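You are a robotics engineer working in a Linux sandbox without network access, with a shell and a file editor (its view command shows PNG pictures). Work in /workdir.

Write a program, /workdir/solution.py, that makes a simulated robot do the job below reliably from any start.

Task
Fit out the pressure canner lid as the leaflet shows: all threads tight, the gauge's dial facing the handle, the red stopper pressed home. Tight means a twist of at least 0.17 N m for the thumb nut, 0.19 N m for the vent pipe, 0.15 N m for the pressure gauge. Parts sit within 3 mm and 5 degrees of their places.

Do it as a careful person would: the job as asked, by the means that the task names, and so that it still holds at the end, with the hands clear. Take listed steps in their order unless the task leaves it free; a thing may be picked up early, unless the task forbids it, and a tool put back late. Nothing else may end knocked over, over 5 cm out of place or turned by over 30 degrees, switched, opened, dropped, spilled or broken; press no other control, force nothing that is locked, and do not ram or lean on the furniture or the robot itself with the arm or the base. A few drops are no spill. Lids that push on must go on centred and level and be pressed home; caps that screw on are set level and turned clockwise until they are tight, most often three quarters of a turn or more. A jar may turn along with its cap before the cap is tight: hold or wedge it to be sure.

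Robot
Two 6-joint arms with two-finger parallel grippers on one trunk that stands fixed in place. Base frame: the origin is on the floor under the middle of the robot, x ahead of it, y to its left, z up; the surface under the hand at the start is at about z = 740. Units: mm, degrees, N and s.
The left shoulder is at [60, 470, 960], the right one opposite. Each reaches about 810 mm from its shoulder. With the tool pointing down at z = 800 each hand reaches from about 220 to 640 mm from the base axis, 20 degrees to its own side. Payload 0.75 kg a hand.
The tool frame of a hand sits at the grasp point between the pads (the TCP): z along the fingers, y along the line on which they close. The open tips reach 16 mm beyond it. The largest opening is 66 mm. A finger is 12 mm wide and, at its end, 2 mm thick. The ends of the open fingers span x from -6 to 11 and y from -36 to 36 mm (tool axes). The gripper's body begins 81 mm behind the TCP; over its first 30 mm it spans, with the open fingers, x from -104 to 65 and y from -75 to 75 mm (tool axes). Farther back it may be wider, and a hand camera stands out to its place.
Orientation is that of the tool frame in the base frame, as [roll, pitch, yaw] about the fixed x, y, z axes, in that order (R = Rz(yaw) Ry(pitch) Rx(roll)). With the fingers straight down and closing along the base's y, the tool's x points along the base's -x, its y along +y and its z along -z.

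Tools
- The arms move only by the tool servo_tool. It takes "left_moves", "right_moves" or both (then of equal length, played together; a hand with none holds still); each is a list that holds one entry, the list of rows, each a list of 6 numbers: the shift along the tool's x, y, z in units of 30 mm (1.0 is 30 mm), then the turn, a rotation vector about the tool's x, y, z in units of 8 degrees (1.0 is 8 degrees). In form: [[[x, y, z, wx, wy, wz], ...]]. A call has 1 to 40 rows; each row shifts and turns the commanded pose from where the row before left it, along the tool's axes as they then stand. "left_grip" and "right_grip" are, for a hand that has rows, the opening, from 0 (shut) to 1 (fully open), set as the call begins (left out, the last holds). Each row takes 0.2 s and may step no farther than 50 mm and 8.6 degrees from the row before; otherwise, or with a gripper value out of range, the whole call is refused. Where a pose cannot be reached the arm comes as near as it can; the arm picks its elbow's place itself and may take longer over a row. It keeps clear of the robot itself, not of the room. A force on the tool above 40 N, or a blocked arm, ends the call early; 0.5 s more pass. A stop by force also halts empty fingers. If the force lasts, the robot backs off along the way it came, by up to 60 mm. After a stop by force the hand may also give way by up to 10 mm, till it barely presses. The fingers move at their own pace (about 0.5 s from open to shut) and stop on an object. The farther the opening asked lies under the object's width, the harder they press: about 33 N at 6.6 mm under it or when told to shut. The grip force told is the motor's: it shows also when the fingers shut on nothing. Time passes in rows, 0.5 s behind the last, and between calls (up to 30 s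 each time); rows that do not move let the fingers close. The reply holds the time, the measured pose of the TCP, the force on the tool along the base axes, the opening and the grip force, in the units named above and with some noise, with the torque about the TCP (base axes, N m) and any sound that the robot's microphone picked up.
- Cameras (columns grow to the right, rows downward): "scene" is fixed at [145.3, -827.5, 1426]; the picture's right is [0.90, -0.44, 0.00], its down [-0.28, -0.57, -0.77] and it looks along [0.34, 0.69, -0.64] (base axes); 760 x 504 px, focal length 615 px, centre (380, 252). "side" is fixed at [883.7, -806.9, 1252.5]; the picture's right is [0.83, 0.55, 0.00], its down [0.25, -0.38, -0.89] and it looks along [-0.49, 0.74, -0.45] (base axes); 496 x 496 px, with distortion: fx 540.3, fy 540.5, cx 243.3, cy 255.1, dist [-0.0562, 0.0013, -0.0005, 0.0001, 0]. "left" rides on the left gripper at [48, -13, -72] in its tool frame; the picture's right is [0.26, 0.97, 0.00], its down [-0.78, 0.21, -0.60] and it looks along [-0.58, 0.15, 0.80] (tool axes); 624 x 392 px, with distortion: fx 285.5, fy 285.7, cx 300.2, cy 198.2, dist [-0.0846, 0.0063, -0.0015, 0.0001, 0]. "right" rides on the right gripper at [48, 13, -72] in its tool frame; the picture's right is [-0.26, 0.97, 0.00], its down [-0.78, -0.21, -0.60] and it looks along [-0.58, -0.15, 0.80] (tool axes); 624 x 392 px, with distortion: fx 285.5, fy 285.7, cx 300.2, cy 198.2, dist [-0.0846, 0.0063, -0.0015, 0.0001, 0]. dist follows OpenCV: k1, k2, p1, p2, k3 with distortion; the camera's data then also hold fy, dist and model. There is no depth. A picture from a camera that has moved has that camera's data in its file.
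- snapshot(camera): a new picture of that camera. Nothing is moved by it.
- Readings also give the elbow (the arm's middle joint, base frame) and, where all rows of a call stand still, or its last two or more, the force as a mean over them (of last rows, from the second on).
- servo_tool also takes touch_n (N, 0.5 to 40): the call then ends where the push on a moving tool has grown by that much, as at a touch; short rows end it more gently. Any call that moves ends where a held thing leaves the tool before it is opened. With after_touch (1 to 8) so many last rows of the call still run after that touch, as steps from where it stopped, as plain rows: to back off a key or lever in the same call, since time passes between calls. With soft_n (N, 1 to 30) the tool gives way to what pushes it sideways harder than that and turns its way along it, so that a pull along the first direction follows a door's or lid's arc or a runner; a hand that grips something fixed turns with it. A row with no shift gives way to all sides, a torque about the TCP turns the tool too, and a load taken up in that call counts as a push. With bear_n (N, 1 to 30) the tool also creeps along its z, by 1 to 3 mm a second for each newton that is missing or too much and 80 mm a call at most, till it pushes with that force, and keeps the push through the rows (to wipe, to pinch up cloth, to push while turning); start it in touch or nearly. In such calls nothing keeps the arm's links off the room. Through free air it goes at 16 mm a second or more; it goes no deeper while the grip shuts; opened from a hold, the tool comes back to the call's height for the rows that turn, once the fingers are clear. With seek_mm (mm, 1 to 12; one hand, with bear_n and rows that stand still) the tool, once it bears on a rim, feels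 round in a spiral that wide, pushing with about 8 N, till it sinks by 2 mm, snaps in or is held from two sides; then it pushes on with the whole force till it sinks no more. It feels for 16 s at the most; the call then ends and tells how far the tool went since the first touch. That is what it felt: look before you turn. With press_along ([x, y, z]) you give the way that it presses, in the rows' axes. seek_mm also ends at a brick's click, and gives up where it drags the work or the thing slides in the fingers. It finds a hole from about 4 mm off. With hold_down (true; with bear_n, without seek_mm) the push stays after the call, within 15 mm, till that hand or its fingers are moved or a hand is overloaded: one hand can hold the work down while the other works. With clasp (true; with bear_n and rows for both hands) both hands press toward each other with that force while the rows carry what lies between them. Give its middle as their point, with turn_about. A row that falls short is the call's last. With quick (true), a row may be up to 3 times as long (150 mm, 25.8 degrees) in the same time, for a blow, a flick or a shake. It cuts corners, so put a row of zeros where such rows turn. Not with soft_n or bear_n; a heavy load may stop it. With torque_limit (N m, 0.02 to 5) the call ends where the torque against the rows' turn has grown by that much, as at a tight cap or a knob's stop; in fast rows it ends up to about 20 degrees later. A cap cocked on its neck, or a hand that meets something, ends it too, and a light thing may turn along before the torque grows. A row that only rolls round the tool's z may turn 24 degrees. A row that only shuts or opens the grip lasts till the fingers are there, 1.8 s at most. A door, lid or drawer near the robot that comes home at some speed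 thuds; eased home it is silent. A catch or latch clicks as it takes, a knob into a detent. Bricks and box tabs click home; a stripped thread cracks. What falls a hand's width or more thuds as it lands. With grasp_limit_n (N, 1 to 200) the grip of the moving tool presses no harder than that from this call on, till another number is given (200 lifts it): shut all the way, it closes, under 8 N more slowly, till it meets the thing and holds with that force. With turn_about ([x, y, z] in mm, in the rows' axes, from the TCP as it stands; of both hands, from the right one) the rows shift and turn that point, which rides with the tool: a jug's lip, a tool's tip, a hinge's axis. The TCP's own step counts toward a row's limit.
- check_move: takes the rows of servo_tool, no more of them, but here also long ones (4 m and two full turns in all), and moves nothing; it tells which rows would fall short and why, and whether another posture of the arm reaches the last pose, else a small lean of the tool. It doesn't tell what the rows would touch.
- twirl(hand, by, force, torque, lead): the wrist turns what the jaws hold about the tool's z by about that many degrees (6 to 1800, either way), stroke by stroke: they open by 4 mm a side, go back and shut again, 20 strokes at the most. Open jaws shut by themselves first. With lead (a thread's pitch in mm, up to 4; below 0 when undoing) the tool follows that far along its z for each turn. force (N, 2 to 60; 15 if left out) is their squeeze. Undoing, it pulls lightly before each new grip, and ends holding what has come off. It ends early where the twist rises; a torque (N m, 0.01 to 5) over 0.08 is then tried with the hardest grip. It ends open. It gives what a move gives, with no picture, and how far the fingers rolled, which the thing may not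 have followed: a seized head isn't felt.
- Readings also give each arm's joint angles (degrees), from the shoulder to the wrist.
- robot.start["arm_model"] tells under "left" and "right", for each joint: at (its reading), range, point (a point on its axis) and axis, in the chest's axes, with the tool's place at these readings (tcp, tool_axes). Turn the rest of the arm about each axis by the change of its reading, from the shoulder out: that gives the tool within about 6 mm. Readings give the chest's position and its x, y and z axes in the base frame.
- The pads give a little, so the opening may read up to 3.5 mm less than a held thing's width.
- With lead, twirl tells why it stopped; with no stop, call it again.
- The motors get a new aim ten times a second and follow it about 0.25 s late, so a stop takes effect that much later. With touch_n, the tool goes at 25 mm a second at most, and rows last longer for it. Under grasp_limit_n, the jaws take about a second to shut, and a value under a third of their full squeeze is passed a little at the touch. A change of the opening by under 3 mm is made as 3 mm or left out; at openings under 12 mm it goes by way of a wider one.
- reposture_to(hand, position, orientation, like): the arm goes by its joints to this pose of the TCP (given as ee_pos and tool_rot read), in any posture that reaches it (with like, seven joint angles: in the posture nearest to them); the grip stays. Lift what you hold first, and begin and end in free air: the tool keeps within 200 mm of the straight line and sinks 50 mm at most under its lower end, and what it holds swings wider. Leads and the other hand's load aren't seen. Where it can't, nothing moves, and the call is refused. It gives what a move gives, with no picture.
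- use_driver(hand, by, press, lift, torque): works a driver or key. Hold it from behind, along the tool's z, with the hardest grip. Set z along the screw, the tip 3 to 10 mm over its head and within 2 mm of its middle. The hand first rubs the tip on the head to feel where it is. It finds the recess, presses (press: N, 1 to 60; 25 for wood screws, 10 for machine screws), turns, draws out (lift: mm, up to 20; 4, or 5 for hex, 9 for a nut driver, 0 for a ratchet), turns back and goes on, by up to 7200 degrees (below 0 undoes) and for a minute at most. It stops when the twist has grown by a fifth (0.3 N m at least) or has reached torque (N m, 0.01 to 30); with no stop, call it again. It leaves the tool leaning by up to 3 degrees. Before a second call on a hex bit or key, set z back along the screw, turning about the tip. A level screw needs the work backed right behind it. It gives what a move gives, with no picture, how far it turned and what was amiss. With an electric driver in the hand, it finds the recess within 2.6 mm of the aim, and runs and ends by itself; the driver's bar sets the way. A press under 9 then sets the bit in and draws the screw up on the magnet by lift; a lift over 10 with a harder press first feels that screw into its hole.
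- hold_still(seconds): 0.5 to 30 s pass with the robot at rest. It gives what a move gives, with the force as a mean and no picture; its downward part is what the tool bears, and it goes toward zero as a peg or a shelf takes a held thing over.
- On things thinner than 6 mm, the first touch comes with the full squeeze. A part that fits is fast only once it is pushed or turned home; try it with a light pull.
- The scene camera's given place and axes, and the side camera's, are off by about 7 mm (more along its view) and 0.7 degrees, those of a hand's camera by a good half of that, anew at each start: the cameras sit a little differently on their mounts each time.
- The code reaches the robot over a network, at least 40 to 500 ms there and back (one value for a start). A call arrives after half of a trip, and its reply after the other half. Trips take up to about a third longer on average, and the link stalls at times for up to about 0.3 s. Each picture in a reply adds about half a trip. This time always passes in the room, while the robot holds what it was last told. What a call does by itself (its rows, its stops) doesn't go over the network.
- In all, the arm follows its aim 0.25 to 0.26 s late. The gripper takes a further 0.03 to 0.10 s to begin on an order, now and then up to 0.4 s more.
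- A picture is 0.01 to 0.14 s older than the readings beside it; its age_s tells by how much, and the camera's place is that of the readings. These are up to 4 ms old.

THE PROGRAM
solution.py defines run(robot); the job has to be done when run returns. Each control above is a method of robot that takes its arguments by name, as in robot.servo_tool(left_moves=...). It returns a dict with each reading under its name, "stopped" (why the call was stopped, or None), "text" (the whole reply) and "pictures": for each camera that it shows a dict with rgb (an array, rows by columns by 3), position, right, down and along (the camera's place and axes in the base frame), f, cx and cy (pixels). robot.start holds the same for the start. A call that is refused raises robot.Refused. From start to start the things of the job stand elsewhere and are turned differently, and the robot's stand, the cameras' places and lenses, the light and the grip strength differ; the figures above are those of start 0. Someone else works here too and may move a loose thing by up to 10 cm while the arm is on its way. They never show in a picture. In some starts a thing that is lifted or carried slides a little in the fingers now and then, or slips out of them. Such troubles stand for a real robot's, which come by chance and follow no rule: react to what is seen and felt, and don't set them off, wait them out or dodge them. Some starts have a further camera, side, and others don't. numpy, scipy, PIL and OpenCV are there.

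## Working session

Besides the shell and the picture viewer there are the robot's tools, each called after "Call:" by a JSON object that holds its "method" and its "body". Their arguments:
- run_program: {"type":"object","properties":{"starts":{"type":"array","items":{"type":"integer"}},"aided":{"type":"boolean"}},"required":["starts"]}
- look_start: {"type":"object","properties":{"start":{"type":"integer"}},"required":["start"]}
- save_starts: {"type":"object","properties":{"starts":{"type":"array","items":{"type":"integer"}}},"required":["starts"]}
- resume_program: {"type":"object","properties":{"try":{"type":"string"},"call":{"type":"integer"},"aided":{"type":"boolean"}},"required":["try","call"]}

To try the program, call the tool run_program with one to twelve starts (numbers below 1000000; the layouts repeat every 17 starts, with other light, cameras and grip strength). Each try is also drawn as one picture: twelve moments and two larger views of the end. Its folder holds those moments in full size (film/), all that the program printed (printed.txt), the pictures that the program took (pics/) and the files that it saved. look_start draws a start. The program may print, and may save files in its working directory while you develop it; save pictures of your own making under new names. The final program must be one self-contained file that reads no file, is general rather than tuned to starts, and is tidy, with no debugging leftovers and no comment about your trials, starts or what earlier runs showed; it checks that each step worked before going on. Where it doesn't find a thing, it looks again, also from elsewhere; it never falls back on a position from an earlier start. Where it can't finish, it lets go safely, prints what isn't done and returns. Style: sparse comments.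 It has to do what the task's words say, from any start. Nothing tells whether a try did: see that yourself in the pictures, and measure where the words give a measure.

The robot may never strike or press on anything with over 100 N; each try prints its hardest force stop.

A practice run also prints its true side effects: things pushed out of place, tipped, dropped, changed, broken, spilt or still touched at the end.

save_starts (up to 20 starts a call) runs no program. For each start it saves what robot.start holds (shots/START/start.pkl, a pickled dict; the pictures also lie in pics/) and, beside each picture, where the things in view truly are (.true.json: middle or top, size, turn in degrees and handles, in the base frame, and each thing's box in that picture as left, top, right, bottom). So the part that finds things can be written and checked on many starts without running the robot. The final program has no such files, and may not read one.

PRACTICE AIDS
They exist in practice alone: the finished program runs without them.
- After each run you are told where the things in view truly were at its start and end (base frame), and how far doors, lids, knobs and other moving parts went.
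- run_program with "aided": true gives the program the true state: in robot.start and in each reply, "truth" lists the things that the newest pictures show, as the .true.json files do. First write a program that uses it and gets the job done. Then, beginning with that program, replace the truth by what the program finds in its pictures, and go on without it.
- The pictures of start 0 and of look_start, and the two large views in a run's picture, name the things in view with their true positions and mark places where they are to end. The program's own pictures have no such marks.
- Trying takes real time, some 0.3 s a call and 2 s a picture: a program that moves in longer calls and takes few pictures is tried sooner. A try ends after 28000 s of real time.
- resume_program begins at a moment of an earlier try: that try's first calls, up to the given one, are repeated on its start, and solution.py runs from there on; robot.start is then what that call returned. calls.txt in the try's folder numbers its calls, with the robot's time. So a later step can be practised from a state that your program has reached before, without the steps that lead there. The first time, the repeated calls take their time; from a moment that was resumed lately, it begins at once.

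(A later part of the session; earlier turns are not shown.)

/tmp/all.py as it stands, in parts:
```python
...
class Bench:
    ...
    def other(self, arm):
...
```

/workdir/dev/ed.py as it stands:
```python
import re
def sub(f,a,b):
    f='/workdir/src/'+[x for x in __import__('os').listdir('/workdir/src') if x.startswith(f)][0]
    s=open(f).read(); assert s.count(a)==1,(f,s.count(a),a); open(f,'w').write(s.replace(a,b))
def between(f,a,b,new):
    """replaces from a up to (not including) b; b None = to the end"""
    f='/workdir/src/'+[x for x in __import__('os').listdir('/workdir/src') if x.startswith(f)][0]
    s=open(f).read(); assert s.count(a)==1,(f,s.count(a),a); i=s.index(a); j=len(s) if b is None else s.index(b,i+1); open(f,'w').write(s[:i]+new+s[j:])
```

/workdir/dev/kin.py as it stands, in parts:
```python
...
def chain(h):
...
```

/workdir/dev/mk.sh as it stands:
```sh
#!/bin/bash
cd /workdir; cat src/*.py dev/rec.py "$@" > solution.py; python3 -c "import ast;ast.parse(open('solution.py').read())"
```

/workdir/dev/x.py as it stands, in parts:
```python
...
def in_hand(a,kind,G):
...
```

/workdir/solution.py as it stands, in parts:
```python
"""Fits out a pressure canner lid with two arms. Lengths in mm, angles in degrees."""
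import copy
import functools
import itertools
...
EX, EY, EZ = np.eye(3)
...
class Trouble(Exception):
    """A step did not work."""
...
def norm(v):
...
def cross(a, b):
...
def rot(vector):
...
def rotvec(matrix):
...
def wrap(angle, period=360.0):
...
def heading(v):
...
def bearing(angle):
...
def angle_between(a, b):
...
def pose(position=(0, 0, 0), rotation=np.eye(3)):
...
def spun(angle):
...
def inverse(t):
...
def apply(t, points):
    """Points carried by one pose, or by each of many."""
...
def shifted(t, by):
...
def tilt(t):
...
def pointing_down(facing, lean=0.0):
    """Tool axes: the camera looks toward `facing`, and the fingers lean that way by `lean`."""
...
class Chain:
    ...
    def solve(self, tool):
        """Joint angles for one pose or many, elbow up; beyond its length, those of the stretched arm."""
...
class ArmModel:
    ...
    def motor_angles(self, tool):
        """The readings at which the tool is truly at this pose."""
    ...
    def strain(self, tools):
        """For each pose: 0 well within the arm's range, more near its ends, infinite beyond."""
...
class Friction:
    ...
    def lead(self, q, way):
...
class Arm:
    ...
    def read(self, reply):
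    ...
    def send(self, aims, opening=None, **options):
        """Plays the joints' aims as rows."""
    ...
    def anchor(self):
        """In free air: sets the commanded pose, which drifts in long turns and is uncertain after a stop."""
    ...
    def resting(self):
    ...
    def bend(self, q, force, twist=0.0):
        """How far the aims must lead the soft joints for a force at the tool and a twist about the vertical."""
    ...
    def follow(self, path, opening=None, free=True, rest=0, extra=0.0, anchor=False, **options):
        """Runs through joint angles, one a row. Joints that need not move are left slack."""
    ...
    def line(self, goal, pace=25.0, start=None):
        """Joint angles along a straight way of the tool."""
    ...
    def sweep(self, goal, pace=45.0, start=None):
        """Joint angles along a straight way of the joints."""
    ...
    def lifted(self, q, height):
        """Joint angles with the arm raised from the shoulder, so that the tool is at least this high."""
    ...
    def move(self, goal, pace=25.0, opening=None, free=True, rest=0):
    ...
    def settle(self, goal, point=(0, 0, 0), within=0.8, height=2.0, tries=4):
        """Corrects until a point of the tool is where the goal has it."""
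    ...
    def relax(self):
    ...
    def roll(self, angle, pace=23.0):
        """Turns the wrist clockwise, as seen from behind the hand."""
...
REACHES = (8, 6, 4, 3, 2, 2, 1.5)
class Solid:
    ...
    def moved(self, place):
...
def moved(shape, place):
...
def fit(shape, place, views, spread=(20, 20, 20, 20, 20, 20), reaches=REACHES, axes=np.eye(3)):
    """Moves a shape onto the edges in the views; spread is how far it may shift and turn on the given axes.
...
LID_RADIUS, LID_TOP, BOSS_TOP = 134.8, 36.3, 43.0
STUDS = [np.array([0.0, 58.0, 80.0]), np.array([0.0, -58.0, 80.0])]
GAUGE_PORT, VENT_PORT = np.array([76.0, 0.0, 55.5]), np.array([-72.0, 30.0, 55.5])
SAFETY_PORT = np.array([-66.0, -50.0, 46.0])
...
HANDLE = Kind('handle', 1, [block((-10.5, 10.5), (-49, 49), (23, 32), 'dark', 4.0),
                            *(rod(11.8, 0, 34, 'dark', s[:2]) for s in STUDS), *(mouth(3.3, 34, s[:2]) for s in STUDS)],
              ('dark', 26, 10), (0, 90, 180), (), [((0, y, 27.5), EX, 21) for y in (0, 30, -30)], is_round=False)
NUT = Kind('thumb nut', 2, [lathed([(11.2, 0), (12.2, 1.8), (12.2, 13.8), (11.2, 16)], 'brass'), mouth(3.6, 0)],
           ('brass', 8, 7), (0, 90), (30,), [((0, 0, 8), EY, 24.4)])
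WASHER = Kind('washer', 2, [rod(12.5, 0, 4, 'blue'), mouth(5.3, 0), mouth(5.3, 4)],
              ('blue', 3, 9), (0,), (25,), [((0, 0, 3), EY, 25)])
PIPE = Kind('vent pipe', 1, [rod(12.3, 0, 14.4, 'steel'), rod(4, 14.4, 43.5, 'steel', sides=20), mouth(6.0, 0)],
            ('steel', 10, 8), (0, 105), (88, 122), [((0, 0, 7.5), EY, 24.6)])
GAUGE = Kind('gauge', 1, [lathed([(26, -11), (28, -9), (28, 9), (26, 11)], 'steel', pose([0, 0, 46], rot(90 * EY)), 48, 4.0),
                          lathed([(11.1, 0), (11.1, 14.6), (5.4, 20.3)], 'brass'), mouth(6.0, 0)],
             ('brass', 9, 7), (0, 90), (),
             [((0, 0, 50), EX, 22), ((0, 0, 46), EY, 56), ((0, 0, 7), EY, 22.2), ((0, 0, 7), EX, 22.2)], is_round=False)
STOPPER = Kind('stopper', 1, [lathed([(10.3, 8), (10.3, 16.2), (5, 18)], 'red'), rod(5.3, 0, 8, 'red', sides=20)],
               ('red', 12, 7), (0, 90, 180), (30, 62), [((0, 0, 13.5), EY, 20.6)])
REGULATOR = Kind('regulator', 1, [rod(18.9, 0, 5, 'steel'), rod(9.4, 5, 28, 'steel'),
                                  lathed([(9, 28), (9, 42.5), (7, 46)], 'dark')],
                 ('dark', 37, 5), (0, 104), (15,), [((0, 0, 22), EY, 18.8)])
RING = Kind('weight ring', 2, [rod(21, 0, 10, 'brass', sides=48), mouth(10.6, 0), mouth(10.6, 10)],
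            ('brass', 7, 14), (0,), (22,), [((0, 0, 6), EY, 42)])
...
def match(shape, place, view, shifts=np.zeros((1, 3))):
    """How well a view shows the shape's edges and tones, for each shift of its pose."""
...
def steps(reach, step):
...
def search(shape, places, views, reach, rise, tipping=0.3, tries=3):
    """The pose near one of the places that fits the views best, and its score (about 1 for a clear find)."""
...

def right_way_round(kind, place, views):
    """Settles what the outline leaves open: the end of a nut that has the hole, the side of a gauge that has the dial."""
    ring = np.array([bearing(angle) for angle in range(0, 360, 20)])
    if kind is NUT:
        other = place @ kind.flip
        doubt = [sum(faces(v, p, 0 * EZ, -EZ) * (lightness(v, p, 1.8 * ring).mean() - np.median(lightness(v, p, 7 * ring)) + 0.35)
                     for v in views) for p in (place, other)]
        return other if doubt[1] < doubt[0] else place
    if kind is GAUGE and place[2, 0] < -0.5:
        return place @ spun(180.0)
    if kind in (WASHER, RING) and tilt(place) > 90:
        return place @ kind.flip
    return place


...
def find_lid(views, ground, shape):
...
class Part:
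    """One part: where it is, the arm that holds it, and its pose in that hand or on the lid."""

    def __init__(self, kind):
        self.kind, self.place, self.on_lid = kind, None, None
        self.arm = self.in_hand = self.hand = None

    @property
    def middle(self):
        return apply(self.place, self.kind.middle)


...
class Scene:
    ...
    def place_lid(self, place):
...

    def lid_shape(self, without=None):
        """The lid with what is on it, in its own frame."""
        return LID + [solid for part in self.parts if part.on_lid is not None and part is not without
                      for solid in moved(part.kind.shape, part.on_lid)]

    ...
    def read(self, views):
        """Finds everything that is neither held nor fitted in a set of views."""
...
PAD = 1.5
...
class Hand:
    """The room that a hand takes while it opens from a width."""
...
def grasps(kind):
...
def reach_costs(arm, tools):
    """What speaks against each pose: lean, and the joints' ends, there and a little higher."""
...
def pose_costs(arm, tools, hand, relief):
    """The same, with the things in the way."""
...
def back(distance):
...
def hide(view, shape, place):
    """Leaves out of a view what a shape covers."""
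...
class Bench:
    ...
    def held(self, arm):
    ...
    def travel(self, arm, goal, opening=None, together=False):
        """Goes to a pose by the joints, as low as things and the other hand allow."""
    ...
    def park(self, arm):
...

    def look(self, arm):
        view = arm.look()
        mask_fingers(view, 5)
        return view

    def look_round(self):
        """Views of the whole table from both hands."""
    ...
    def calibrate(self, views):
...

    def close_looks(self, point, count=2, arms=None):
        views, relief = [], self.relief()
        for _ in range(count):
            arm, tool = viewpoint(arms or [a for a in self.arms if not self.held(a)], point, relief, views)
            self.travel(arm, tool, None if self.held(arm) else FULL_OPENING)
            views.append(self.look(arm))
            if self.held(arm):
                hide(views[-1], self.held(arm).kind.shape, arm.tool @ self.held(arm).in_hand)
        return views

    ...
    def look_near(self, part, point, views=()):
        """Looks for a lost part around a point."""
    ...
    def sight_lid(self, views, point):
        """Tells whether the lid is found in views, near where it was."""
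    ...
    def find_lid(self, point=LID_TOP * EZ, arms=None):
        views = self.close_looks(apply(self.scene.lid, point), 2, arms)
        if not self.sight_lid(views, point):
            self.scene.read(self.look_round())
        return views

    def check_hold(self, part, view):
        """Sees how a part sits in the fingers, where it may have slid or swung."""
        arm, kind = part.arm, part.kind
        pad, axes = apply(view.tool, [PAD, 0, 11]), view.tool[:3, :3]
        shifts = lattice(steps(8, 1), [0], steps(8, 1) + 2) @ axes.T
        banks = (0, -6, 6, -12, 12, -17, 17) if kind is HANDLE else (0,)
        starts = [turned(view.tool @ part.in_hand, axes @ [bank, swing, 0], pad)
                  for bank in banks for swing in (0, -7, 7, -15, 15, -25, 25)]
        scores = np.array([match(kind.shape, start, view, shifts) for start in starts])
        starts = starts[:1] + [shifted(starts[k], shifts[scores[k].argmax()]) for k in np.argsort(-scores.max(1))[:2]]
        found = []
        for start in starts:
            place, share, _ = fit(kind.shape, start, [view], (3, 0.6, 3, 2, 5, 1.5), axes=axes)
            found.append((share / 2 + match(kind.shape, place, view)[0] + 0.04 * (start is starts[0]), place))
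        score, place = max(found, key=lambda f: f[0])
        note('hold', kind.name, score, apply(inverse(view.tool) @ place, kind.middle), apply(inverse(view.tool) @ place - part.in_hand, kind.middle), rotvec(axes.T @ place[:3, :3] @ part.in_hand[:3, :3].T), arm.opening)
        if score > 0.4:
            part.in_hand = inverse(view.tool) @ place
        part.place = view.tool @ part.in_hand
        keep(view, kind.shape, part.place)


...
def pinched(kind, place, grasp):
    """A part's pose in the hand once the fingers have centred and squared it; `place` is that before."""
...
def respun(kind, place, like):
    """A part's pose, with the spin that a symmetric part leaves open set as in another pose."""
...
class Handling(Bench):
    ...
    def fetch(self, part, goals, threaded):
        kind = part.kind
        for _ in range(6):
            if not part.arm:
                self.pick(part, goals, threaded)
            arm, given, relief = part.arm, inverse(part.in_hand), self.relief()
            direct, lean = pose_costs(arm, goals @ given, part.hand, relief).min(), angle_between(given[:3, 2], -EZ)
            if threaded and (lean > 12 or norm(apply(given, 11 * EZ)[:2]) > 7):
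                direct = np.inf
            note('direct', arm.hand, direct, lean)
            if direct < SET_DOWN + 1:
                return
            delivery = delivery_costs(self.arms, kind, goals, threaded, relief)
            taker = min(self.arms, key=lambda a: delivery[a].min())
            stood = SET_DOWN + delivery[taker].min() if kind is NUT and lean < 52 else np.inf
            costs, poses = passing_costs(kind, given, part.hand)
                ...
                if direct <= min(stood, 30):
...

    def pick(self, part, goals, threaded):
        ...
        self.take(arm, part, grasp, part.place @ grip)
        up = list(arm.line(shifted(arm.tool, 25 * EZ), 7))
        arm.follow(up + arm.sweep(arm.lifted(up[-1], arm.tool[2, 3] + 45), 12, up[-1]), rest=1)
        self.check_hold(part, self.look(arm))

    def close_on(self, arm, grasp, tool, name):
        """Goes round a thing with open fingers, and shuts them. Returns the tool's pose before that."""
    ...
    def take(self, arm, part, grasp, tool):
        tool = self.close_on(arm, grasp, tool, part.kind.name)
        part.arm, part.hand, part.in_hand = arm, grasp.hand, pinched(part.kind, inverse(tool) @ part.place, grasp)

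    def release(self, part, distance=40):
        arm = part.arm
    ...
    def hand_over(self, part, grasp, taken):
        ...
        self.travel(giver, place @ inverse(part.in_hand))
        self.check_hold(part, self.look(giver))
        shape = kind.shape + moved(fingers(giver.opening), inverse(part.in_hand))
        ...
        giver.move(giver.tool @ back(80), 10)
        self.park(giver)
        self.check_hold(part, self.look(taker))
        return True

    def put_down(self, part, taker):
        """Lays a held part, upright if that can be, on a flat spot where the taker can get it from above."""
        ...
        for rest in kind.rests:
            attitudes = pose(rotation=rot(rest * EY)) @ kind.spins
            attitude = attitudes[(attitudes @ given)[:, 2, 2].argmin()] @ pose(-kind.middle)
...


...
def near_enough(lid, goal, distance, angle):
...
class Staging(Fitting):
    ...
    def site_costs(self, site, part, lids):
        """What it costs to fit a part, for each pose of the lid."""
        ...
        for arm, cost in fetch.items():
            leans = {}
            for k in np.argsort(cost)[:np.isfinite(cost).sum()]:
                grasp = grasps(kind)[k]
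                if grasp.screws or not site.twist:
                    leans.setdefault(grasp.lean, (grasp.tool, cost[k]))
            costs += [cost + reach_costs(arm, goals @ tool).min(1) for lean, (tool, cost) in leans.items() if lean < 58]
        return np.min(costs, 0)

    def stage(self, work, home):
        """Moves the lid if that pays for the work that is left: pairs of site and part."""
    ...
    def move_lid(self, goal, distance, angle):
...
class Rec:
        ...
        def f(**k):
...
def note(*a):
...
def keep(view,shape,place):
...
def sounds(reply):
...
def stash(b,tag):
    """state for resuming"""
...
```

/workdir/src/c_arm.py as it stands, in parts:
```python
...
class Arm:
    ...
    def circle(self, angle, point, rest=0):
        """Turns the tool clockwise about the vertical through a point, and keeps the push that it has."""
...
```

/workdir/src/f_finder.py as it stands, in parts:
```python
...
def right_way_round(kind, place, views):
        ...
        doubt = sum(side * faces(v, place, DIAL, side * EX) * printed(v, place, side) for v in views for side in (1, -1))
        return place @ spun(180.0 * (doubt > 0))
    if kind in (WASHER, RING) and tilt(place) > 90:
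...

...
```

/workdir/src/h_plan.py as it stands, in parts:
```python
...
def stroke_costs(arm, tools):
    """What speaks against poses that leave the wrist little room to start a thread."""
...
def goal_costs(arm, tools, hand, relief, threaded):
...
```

```bash
cd /workdir && cat > /tmp/e2.py <<'E'
exec(open('/workdir/dev/ed.py').read())
sub('a_', 'import copy\n', 'import contextlib\nimport copy\n')
# finder: margin for turning a known part round
sub('f_', 'def right_way_round(kind, place, views):', 'def right_way_round(kind, place, views, margin=0.0):')
sub('f_', 'return place @ spun(180.0 * (doubt > 0))', 'return place @ spun(180.0 * (doubt > margin))')
# scene
sub('g_', '''    """One part: where it is, the arm that holds it, and its pose in that hand or on the lid."""

    def __init__(self, kind):
        self.kind, self.place, self.on_lid = kind, None, None
        self.arm = self.in_hand = self.hand = None
''', '''    """One part: where it is, the arm that holds it, and its pose in that hand or on the lid."""

    def __init__(self, kind):
        self.kind, self.place, self.on_lid = kind, None, None
        self.arm = self.in_hand = self.hand = self.down = None
        self.tries, self.to_go = 0, 0.0  # tries at putting it on; degrees until its thread should be tight
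''')
sub('g_', '''    def lid_shape(self, without=None):''', '''    def over_lid(self, place):
        return self.lid is not None and place is not None and norm((place - self.lid)[:2, 3]) < LID_RADIUS

    def lid_shape(self, without=None):''')
# bench
sub('i_', '''    def look(self, arm):
        view = arm.look()''', '''    def lift(self, arm):
        """Raises a hand with what it holds, straight up as far as a stud may reach."""
        up = list(arm.line(shifted(arm.tool, (55 if self.scene.over_lid(arm.tool) else 25) * EZ), 7))
        arm.follow(up + arm.sweep(arm.lifted(up[-1], arm.model.tool(up[-1])[2, 3] + 20), 12, up[-1]), free=False, rest=1)

    def look(self, arm):
        view = arm.look()''')
sub('i_', '''    def close_looks(self, point, count=2, arms=None):
        views, relief = [], self.relief()
        for _ in range(count):''', '''    def close_looks(self, point, earlier=(), arms=None):
        """Two more views of a point."""
        views, relief = list(earlier), self.relief()
        for _ in range(2):''')
sub('i_', 'self.close_looks(apply(self.scene.lid, point), 2, arms)', 'self.close_looks(apply(self.scene.lid, point), arms=arms)')
between('i_', '    def check_hold(self, part, view):', None, '''    def check_hold(self, part, fresh=False):
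        """Sees how a part sits in the fingers: just taken it may lie a little aside, later it may have slid down or swung.
        Returns the view, with the part left out."""
        arm, kind = part.arm, part.kind
        if abs(arm.opening - part.hand.width) > 6:
            raise Trouble('the %s has slipped out' % kind.name)
        view = self.look(arm)
        pad, down = view.tool @ pose([PAD, 0, 11]), -view.tool[2, :3]
        way = cross(EY, apply(inverse(pad), view.eye)) if fresh else down + part.down
        axes = pad[:3, :3] @ rot(heading(way[::-2]) * EY)
        on_pad, shifts = inverse(pad) @ view.tool @ part.in_hand, np.outer(steps(3 if fresh else 9, 1), axes[:, 2])
        turns = [(0.03, [bank, 0, 0]) for bank in ((0, -6, 6, -12, 12, -17, 17) if kind is HANDLE else (0,))]
        turns += [(0.12 + abs(swing) / 600, [0, swing, 0]) for swing in (-8, 8, -16, 16, -26, 26)]
        shape, starts, found = moved(kind.shape, on_pad), [(0.0, pad)], []
        for margin, turn in turns:
            start = pad @ pose(rotation=rot(turn))
            starts.append((margin, shifted(start, shifts[match(shape, start, view, shifts).argmax()])))
        for margin, start in starts:
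            place, share, _ = fit(shape, start, [view], (0.15, 0.6, 2, 1.5, 2 if fresh else 0.7, 1.5), REACHES[2:], axes)
            found.append((share / 2 + match(shape, place, view)[0] - margin, place))
        score, place = max(found, key=lambda f: f[0])
        note('hold', kind.name, 'fresh' * fresh, score, apply(inverse(view.tool) @ place @ on_pad, kind.middle), (inverse(pad) @ place)[:3, 3], rotvec((inverse(pad) @ place)[:3, :3]), arm.opening)
        if score > 0.4:
            part.in_hand = inverse(view.tool) @ place @ on_pad
        part.place, part.down = view.tool @ part.in_hand, down
        keep(view, kind.shape, part.place)
        hide(view, kind.shape, part.place)
        return view
''')
# handling
sub('j_', '''            direct, lean = pose_costs(arm, goals @ given, part.hand, relief).min(), angle_between(given[:3, 2], -EZ)''',
'''            direct, lean = goal_costs(arm, goals @ given, part.hand, relief, threaded).min(), angle_between(given[:3, 2], -EZ)''')
sub('j_', '''        up = list(arm.line(shifted(arm.tool, 25 * EZ), 7))
        arm.follow(up + arm.sweep(arm.lifted(up[-1], arm.tool[2, 3] + 45), 12, up[-1]), rest=1)
        self.check_hold(part, self.look(arm))
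''', '''        self.check_hold(part, fresh=True)
        self.lift(arm)
        self.check_hold(part)
''')
sub('j_', '''        part.arm, part.hand, part.in_hand = arm, grasp.hand, pinched(part.kind, inverse(tool) @ part.place, grasp)
''', '''        part.arm, part.hand, part.in_hand = arm, grasp.hand, pinched(part.kind, inverse(tool) @ part.place, grasp)
        part.down = -tool[2, :3]
''')
sub('j_', 'self.check_hold(part, self.look(giver))', 'self.check_hold(part)')
sub('j_', '''        self.park(giver)
        self.check_hold(part, self.look(taker))
''', '''        self.check_hold(part, fresh=True)
        self.park(giver)
''')
sub('j_', '''        self.check_hold(part, self.look(arm))
        arm.move(shifted(place, 6''', '''        self.check_hold(part)
        arm.move(shifted(place, 6''')
sub('j_', 'attitudes = pose(rotation=rot(rest * EY)) @ kind.spins', 'attitudes = pose(rotation=rot(rest * EY)) @ spun(np.arange(0.0, 360, 15 if kind.round else 180))')
# staging
sub('l_', '''            leans = {}
            for k in np.argsort(cost)[:np.isfinite(cost).sum()]:
                grasp = grasps(kind)[k]
                if grasp.screws or not site.twist:
                    leans.setdefault(grasp.lean, (grasp.tool, cost[k]))
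            costs += [cost + reach_costs(arm, goals @ tool).min(1) for lean, (tool, cost) in leans.items() if lean < 58]
''', '''            ways = {}
            for k in np.argsort(cost)[:np.isfinite(cost).sum()]:
                grasp = grasps(kind)[k]
                if grasp.screws or grasp.lean < 58 and not site.twist:
                    ways.setdefault((grasp.lean, grasp.side), (goals @ grasp.tool, cost[k]))
            costs += [cost + (reach_costs(arm, tools) + (site.twist > 0) * stroke_costs(arm, tools)).min(1)
                      for tools, cost in ways.values()]
''')
E
python3 /tmp/e2.py
cat > src/k_fitting.py <<'E'


# ---------------------------------------------------------------- fitting parts to the lid

class Site:
    """Where a part goes. The heights are those of its foot: as it meets the lid, as far as it slides, and when it is home.
    A thread has the twist that it needs, and the turns that it takes from where the part is set on."""

    def __init__(self, name, kind, at, entry, slid, home, twist=0.0, turns=0):
        self.name, self.kind, self.twist, self.length = name, kind, twist, 360.0 * turns
        self.entry, self.slid, self.home = entry, slid, home
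        self.spot = np.array([at[0], at[1], 0.0])

    def at(self, height, angle=0.0):
        return pose(self.spot + height * EZ) @ spun(angle)


SITES = [Site('handle', HANDLE, (0, 0), STUDS[0][2], LID_TOP, LID_TOP),
         Site('first thumb nut', NUT, STUDS[0], STUDS[0][2], 75.5, 69.5, 0.17, 6),
         Site('second thumb nut', NUT, STUDS[1], STUDS[1][2], 75.5, 69.5, 0.17, 6),
         Site('washer of the vent', WASHER, VENT_PORT, VENT_PORT[2], 45.0, 42.6),
         Site('washer of the gauge', WASHER, GAUGE_PORT, GAUGE_PORT[2], 45.0, 42.6),
         Site('vent pipe', PIPE, VENT_PORT, VENT_PORT[2], 52.4, 46.4, 0.19, 4),
         Site('gauge', GAUGE, GAUGE_PORT, GAUGE_PORT[2], 52.4, 46.4, 0.15, 4),
         Site('stopper', STOPPER, SAFETY_PORT, SAFETY_PORT[2], 42.3, 38.3),
         Site('regulator', REGULATOR, VENT_PORT, 90.0, 65.0, 64.5),
         Site('first weight ring', RING, VENT_PORT, 110.5, 71.0, 69.4),
         Site('second weight ring', RING, VENT_PORT, 110.5, 81.0, 79.4)]
STROKE = 150.0
TWIST_MARGIN, HARDEST_TWIST = 0.13, 0.40  # the reading includes the wrist's friction; at more, the lid turns along


def screwing_grasp(kind):
    """A nut is taken high up, clear of the post under it."""
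    return max((g for g in grasps(kind) if g.screws), key=lambda g: g.cost if kind is NUT else -g.cost)


class Fitting(Handling):
    """Puts a held part on its site."""

    def __init__(self, robot):
        super().__init__(robot)
        self.lead = 0.0  # the angle at which the gauge is set on, so that it comes tight facing the handle

    def goals(self, site):
        return self.scene.lid @ site.at(site.slid, self.lead * (site.kind is GAUGE)) @ site.kind.spins

    def foot(self, part):
        """The pose of a held part on the lid."""
        return inverse(self.scene.lid) @ part.arm.tool @ part.in_hand

    def insert(self, part, site):
        """Slides a part on as far as it goes by itself."""
        arm, scene, goals = part.arm, self.scene, self.goals(site)
        above = shifted(goals, (site.entry - site.slid + 25) * EZ) @ inverse(part.in_hand)
        cost = pose_costs(arm, goals @ inverse(part.in_hand), part.hand, self.relief()) + arm.model.strain(above).clip(max=20)
        if site.twist:
            cost += np.abs(arm.chain.solve(above)[:, 5] - 0.75 * STROKE * arm.side) / 100
        goal, inside = inverse(scene.lid) @ goals[cost.argmin()], max(site.slid, site.entry - 7)

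        def tool(height, aside=0 * EZ):
            return shifted(scene.lid @ goal @ inverse(part.in_hand), aside + (height - site.slid) * EZ)

        self.travel(arm, tool(site.entry + 28))
        for attempt in range(7):
            if attempt % 3 == 0:
                arm.move(tool(site.entry + 22), 8, rest=1)
                view = self.check_hold(part)
                if not self.sight_lid([view], site.spot + site.entry * EZ):
                    self.find_lid(arms=[arm])
                    raise Trouble('the lid is no longer where it was')
                keep(view, scene.lid_shape(), scene.lid)
            aside = 0.9 * np.sqrt(part.tries % 7) * bearing(heading(arm.tool[:3, 0]) + 137.5 * (part.tries - 1))
            part.tries += 1
            arm.move(tool(site.entry + 5, aside), 5)
            arm.settle(tool(site.entry + 3.5, aside), part.in_hand[:3, 3], 0.6, 2.0)
            trace = [self.foot(part)[:3, 3] - site.at(site.entry)[:3, 3]]
            for height in np.linspace(site.entry + 1, inside - 3, 4):
                arm.move(tool(height, aside), 2, free=False)
                trace.append(self.foot(part)[:3, 3] - site.at(site.entry)[:3, 3])
            note('insert', site.name, attempt, *trace, arm.force)
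            # Where every try ends at the same height, that height is more likely misjudged.
            if self.foot(part)[2, 3] < (site.entry + inside) / 2 + 0.3 * attempt:
                break
            arm.move(shifted(arm.tool, 7 * EZ), 3, free=False)
        else:
            raise Trouble('the %s does not go on' % site.name)
        for height in np.arange(site.slid - 2.5, inside - 4, 8)[::-1]:
            arm.move(tool(height), 3, free=False)
            note('  down', height, self.foot(part)[:3, 3] - site.spot, arm.force)
            if self.foot(part)[2, 3] > height + 8:
                break
        if not self.sight_lid([self.check_hold(part)], site.spot + site.slid * EZ):
            raise Trouble('the lid is no longer where it was')
        note('  on', self.foot(part)[:3, 3] - site.at(site.slid)[:3, 3], tilt(self.foot(part)), heading(self.foot(part)[:3, 0]))
        if norm(self.foot(part)[:2, 3] - site.spot[:2]) > 5:
            raise Trouble('the %s is beside its place' % site.name)
        part.on_lid, part.to_go = site.at(site.slid, heading(self.foot(part)[:3, 0])), site.length
        part.arm, part.place = None, scene.lid @ part.on_lid
        return arm

    def let_go(self, arm, hand, distance=45):
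        arm.relax()
        arm.grip(hand.opening)
        if distance:
            arm.move(arm.tool @ back(distance), 8, free=False)

    def examine(self, part, site):
        """Looks how a part sits on its site, and returns its pose there. One that is amiss counts as loose again."""
        scene, kind, on_lid, views = self.scene, part.kind, part.on_lid, []
        point, highest = apply(on_lid, kind.middle), site.slid if site.twist or kind is STOPPER else site.home
        for _ in range(2):
            views = self.close_looks(part.middle, views)
            lid_seen, part.on_lid = self.sight_lid(views, point), None
            lid_seen, part.on_lid = lid_seen or self.sight_lid(views, point), on_lid
            if not lid_seen:
                scene.read(self.look_round())
                raise Trouble('the lid is no longer where it was')
            place, score = search(kind.shape, [scene.lid @ on_lid], views, 2, 6, 3)
            seen = inverse(scene.lid) @ place
            for view in views:
                keep(view, kind.shape, place)
            note('EXAMINE', site.name, score, seen[:3, 3] - site.at(site.home)[:3, 3], tilt(seen), heading(seen[:3, 0]))
            there = score > 0.6 * kind.sure and seen[2, 3] > site.home - 3
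            if there and norm(seen[:2, 3] - site.spot[:2]) < 2.5 and seen[2, 3] < highest + 2.2 and tilt(seen) < 4.5:
                if site.twist:
                    self.wind(part, site, respun(kind, place, part.place) if kind.round else place)
                if kind is GAUGE:
                    seen = inverse(scene.lid) @ right_way_round(kind, place, views, 0.3)
                part.on_lid = site.at(seen[2, 3], heading(seen[:3, 0]))
                scene.place_lid(scene.lid)
                return part.on_lid
        part.on_lid, part.place = None, place if there else None
        if not there:
            self.look_near(part, apply(scene.lid, point), views)
        raise Trouble('the %s is not in its place' % site.name)

    def wind(self, part, site, place):
        """Notes that a part on its thread has turned to a new pose."""
        angle = heading((inverse(self.scene.lid) @ place)[:3, 0])
        part.to_go += wrap(angle - heading(part.on_lid[:3, 0]))
        part.on_lid = site.at(site.home + np.clip(part.to_go / site.length, 0, 1) * (site.slid - site.home), angle)
        part.place = self.scene.lid @ part.on_lid

    def turn(self, arm, part, site, angle, rest=0):
        arm.circle(angle, (arm.tool @ part.in_hand)[:3, 3], rest)
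        self.wind(part, site, arm.tool @ part.in_hand)

    def stroke(self, arm, part, site):
        """Turns clockwise as far as the wrist goes, gently near the end. Tells whether the thread came tight."""
        twist, trace, tight = 0.0, [], False
        while not tight and STROKE + arm.side * arm.aim[5] > 1:
            step = 2.5 if twist > 0.15 or abs(part.to_go) < 6 else np.clip(max(part.to_go - 15, -part.to_go / 4), 6, 45)
            self.turn(arm, part, site, min(step, STROKE + arm.side * arm.aim[5]), rest=3 * (step < 10))
            twist, short = arm.torque[2], part.kind is GAUGE and 1 < heading(part.on_lid[:3, 0]) < 12
            tight = step < 10 and twist > (HARDEST_TWIST if short else site.twist + TWIST_MARGIN)
            trace.append('%.0f:%.2f' % (part.to_go, twist) + sounds(arm.reply))
        note('stroke', (arm.tool @ part.in_hand)[2, 3] - part.place[2, 3], arm.opening, *trace)
        return tight

    def comes_off(self, arm, part):
        """Tries a light pull. A part that follows it counts as held."""
        arm.relax()
        start = arm.tool
        arm.move(shifted(start, 6 * EZ), 3, free=False, rest=1)
        note('pull', (arm.tool - start)[:3, 3], arm.force)
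        if (arm.tool - start)[2, 3] > 3.5:
            part.arm, part.on_lid = arm, None
        return part.on_lid is None

    def turner(self, site):
        tools = self.scene.lid @ site.at(site.slid, np.arange(0.0, 360, 30)) @ screwing_grasp(site.kind).tool
        return min(self.arms, key=lambda arm: reach_costs(arm, tools).min())

    def regrip(self, arm, part, site, way):
        """Takes a part that is on its thread from straight above, with the wrist wound back for a stroke that way."""
        scene, kind, grasp = self.scene, part.kind, screwing_grasp(part.kind)
        grips = spun(np.arange(0.0, 360, 5 if kind.round else 180)) @ grasp.tool @ pose((PAD - 0.5) * EX)
        rolls = way * arm.side * arm.chain.solve(part.place @ grips)[:, 5]
        grip = grips[np.where(rolls < STROKE + 5, rolls, -999).argmax()]
        above = part.place @ grip @ back(12 if kind.round else 48)
        if norm((arm.tool - above)[:3, 3]) < 20:
            above = arm.model.motor_angles(above)
            arm.follow([np.r_[above[:5], arm.q[5]]], grasp.hand.opening + 6, free=False)
            arm.roll(arm.side * (arm.aim[5] - above[5]))
            arm.anchor()
        else:
            self.travel(arm, above @ back(20), grasp.hand.opening + 6)
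        view = self.look(arm)
        if not self.sight_lid([view], part.on_lid[:3, 3]):
            raise Trouble('the lid is no longer where it was')
        place, share, _ = fit(kind.shape, part.place, [view], (0.3, 0.3, 2, 0.3, 0.3, 0.01 if kind.round else 8))
        note('regrip', share, (inverse(part.place) @ place)[:3, 3], heading((inverse(part.place) @ place)[:3, 0]))
        keep(view, kind.shape, place)
        if share < 0.3:
            raise Trouble('the %s is not seen on its thread' % site.name)
        self.wind(part, site, place)
        tool = self.close_on(arm, grasp, part.place @ grip, site.name)
        part.hand, part.in_hand = grasp.hand, pinched(kind, inverse(tool) @ part.place, grasp)

    def screw(self, arm, part, site):
        """Turns a part until it is tight. The arm is the one that has just set it on, if any."""
        first, arm = bool(arm), arm or self.turner(site)
        while part.to_go > -900:
            if not first:
                self.regrip(arm, part, site, 1)
            tight = self.stroke(arm, part, site)
            if first and self.comes_off(arm, part):
                raise Trouble('the thread has not taken the %s' % site.name)
            self.let_go(arm, part.hand, 45 * (tight or not part.kind.round))
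            if tight:
                return
            first = False
        self.unscrew(part, site)
        raise Trouble('the %s does not come tight' % site.name)

    def unscrew(self, part, site):
        """Takes a part off its thread and keeps hold of it. It is never let go on the last quarter turn."""
        arm = self.turner(site)
        for _ in range(20):
            self.regrip(arm, part, site, -1)
            room, left = STROKE - arm.side * arm.aim[5], site.length - part.to_go
            angle = min(room, max(left, 0) + 60 if room > left + 20 else left - 90)
            for _ in range(6):
                self.turn(arm, part, site, -angle / 6)
            if self.comes_off(arm, part):
                return
            self.let_go(arm, part.hand, 45 * (not part.kind.round))
        raise Trouble('the %s does not come off' % site.name)

    def press(self, part, site):
        """Pushes a part down with the shut fingertips. Tells whether it was heard to snap in."""
        scene, relief = self.scene, self.relief(part)
        top, hand = site.spot + (part.on_lid[2, 3] + part.kind.height) * EZ, Hand(0)
        turns = np.array([pointing_down(facing, lean) for facing in range(0, 360, 15) for lean in (0, -12, 12, -24, 24)])
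        tips = pose(top, turns) @ pose([-2.3, 0, -15.7])
        costs = np.array([pose_costs(arm, scene.lid @ tips, hand, relief) for arm in self.arms])
        if not np.isfinite(costs.min()):
            raise Trouble('no hand can press the %s' % site.name)
        which, k = np.unravel_index(costs.argmin(), costs.shape)
        arm, tip = self.arms[which], tips[k]
        self.travel(arm, shifted(scene.lid @ tip, 30 * EZ), 0.0)
        if not self.sight_lid([self.look(arm)], top):
            raise Trouble('the lid is no longer where it was')
        tool = scene.lid @ tip
        arm.move(shifted(tool, 5 * EZ), 6)
        arm.settle(shifted(tool, 4 * EZ), 15 * EZ, 0.8, 2)
        arm.move(shifted(tool, -1 * EZ), 2, free=False)
        snapped = False
        for force in (5, 10, 15, 19, 22, 25, 28, 30, 32, 34):
            q = arm.model.motor_angles(shifted(tool, (arm.tool[2, 3] - tool[2, 3]) * EZ))
            arm.send([q + arm.friction.lead(q, np.sign(arm.bend(q, -EZ))) + arm.bend(q, -force * EZ)] * 2)
            note('press', force, apply(arm.tool - tool, 15.7 * EZ), arm.force)
            snapped = 'snap' in (arm.reply.get('heard') or '')
            if snapped or norm(arm.force) > 35:
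                break
        arm.send([arm.aim + share * (arm.resting() - arm.aim) for share in (0.3, 0.6, 1)])
        arm.move(shifted(arm.tool, 40 * EZ), 8, free=False)
        return snapped
E
cat > src/m_job.py <<'E'


# ---------------------------------------------------------------- the job

class Job(Staging):
    """Works through the leaflet's steps."""

    def __init__(self, robot):
        super().__init__(robot)
        self.home, self.begun, self.done = None, None, []
        self.upset, self.redone, self.faults = False, 0, []

    def work(self):
        going = self.persist(self.survey, 4)
        while going and len(self.done) < len(SITES):
            going = self.persist(self.step, 10)
        for action in (self.empty_hands, self.return_lid, self.park_both):
            self.persist(action, 3)
        for fault in self.faults + ['the %s is not fitted' % site.name for site in SITES if site not in self.done]:
            print('Not done:', fault)

    def persist(self, action, times):
        """Tries something again after trouble. Tells whether it got done."""
        for _ in range(times):
            try:
                if self.upset:
                    self.recover()
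                action()
                return True
            except Exception as trouble:
                note('TROUBLE', trouble if isinstance(trouble, Trouble) else traceback.format_exc())
                print('Setback:', trouble)
                self.upset = True
        return False

    def survey(self):
        for arm in self.arms:
            arm.anchor()
        views = self.look_round()
        self.calibrate(views)
        self.scene.read(views)
        self.home = self.scene.lid
        stash(self, 'read')

    def work_left(self):
        """The open sites in their order, each with a part. Of two like steps, the easier comes first."""
        sites = [site for site in SITES if site not in self.done]
        parts = [part for part in self.scene.parts if part.on_lid is None]
        pairs = [(site, part) for site in sites[:1 + (sites[0].kind in (NUT, WASHER))] for part in parts
                 if part.kind is site.kind is sites[0].kind]
        if self.begun and (self.begun[1].arm or self.scene.over_lid(self.begun[1].place)):
            pairs = [self.begun]

        def cost(pair):
            return np.inf if pair[1].place is None else self.site_costs(*pair, self.scene.lid[None])[0]

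        work = [min(pairs, key=cost) if len(pairs) > 1 else pairs[0]]
        for site in sites:
            if site is not work[0][0]:
                work.append((site, next(p for p in parts if p.kind is site.kind and p not in dict(work).values())))
        return work

    def step(self):
        """Does the next step, or what is left of it."""
        work, arm = self.work_left(), None
        site, part = self.begun = work[0]
        note('STEP', site.name)
        if part.on_lid is None:
            if self.done and not part.arm:
                self.stage(work, self.home)
            self.fetch(part, self.goals(site), site.twist > 0)
            stash(self, 'held ' + site.name)
            arm = self.insert(part, site)
        if arm and not site.twist:
            self.let_go(arm, part.hand)
        if not (arm and site.twist):
            self.examine(part, site)
        if site.twist:
            self.screw(arm, part, site)
            self.check_thread(part, site)
        if site.kind is STOPPER:
            snapped = self.press(part, site)
            if self.examine(part, site)[2, 3] > site.home + 1.8 + snapped:
                raise Trouble('the stopper is not home')
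        self.done.append(site)
        self.begun = None
        stash(self, 'done ' + site.name)

    def check_thread(self, part, site):
        """A thread that came tight after its full count is home. Others get a look, as does the gauge's dial."""
        if part.kind is not GAUGE and abs(part.to_go) < 40:
            return
        seen = self.examine(part, site)
        high, askew = seen[2, 3] > site.home + 2.4, part.kind is GAUGE and abs(heading(seen[:3, 0])) > 4
        note('thread', part.to_go, high, askew)
        fault = 'the %s %s' % (site.name, 'is tight before it is home' if high else 'does not face the handle')
        if (high or askew) and self.redone < 3:
            self.redone += 1
            if not high:
                self.lead = wrap(-part.to_go)
            self.unscrew(part, site)
            raise Trouble(fault)
        self.faults += [fault] * bool(high or askew)

    def recover(self):
        """Frees both hands after trouble, keeps hold of a loose part, and looks for one that has slipped out."""
        lost = []
        for arm in sorted(self.arms, key=lambda a: bool(self.held(a))):
            part = self.held(arm)
            arm.send([arm.aim])
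            if part and abs(arm.opening - part.hand.width) > 6:
                lost.append((part, arm.tool[:3, 3]))
                part.arm = part.place = part = None
            if not arm.parked:
                arm.relax()
                with contextlib.suppress(Trouble):
                    if not part:
                        arm.grip(arm.opening + 16)
                        arm.move(arm.tool @ back(30), 8, free=False)
                    self.lift(arm)
            if not arm.aim_known:
                arm.anchor()
        self.upset = False
        for part, point in lost:
            self.look_near(part, point)

    def empty_hands(self):
        for part in self.scene.parts:
            if part.arm:
                self.put_down(part, part.arm)

    def return_lid(self):
        if self.done and not near_enough(self.scene.lid, self.home, 30, 18):
            self.move_lid(self.home, 20, 12)

    def park_both(self):
        for arm in sorted(self.arms, key=lambda a: -a.tool[2, 3]):
            self.park(arm)
E
cat > dev/e15.py <<'E'
def experiment(r):
    b=Job(r); b.work(); print('done',len(b.done))
E
python3 --version; dev/mk.sh dev/e15.py && python3 -c "
import importlib.util as u;s=u.spec_from_file_location('s','solution.py');m=u.module_from_spec(s);s.loader.exec_module(m);print('ok')"; ls dev; cat dev/t34.py
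```

```text
Python 3.13.15
ok
aims.py
base0.py
cal7.py
cal_7.pkl
cal_all.py
calls.py
cam.py
data
e10.py
e11.py
e12.py
e13.py
e14.py
e15.py
e5.py
e6.py
e7.py
e8.py
e9.py
ed.py
fit1.py
kin.py
lib.py
mk.sh
mont.py
n.sh
par.sh
rec.py
sfm.py
show.py
src_022
t1.py
t10.py
t11.py
t12.py
t13.py
t14.py
t15.py
t16.py
t17.py
t18.py
t19.py
t2.py
t20.py
t21.py
t22.py
t23.py
t24.py
t25.py
t26.py
t27.py
t28.py
t29.py
t3.py
t30.py
t31.py
t32.py
t33.py
t34.py
t35.py
t36.py
t37.py
t38.py
t39.py
t4.py
t5.py
t6.py
t7.py
t8.py
t9.py
truth.py
txt.py
x.py
exec(open('/workdir/dev/lib.py').read())
import re
# overlay of successive hold pictures (red = first, cyan = second)
ims=[]
for a in sys.argv[1:]:
    run,n1,n2=a.split(':'); V,L,m=load(run.replace('_','_start'))
    g=[cv2.cvtColor([v for v in V if v.call==int(n)][0].rgb,cv2.COLOR_RGB2BGR) for n in (n1,n2)]
    for x,n in zip(g,(n1,n2)):
        x=cv2.resize(x[60:330,150:450][::-1,::-1],None,fx=1.3,fy=1.3,interpolation=cv2.INTER_CUBIC)
        for y in range(0,x.shape[0],40): x[y,::4]=(0,255,0)
        ims.append(label(x.copy(),run+' '+n))
mont(ims,4,'/workdir/v/a.png')
```

```bash
cd /workdir && cat > /tmp/e3.py <<'E'
exec(open('/workdir/dev/ed.py').read())
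sub('k_', "if norm((arm.tool - above)[:3, 3]) < 20:", "if norm((arm.tool - above)[:3, 3]) < 20 and angle_between(arm.tool[:3, 2], -EZ) < 14:")
sub('k_', '''                if site.twist:
                    self.wind(part, site, respun(kind, place, part.place) if kind.round else place)
                if kind is GAUGE:
''', '''                if kind is GAUGE:
                    self.wind(part, site, place)
''')
sub('m_', '''                arm.relax()
                with contextlib.suppress(Trouble):
                    if not part:
                        arm.grip(arm.opening + 16)
                        arm.move(arm.tool @ back(30), 8, free=False)
                    self.lift(arm)
''', '''                alone = self.other(arm).parked
                arm.relax()
                with contextlib.suppress(Trouble):
                    if not part:
                        arm.grip(arm.opening + 16)
                        arm.move(arm.tool @ back(30 if alone else 60), 8, free=False)
                    if alone:
                        self.lift(arm)
''')
E
python3 /tmp/e3.py && dev/mk.sh dev/e15.py && echo ok
```

```text
ok
```

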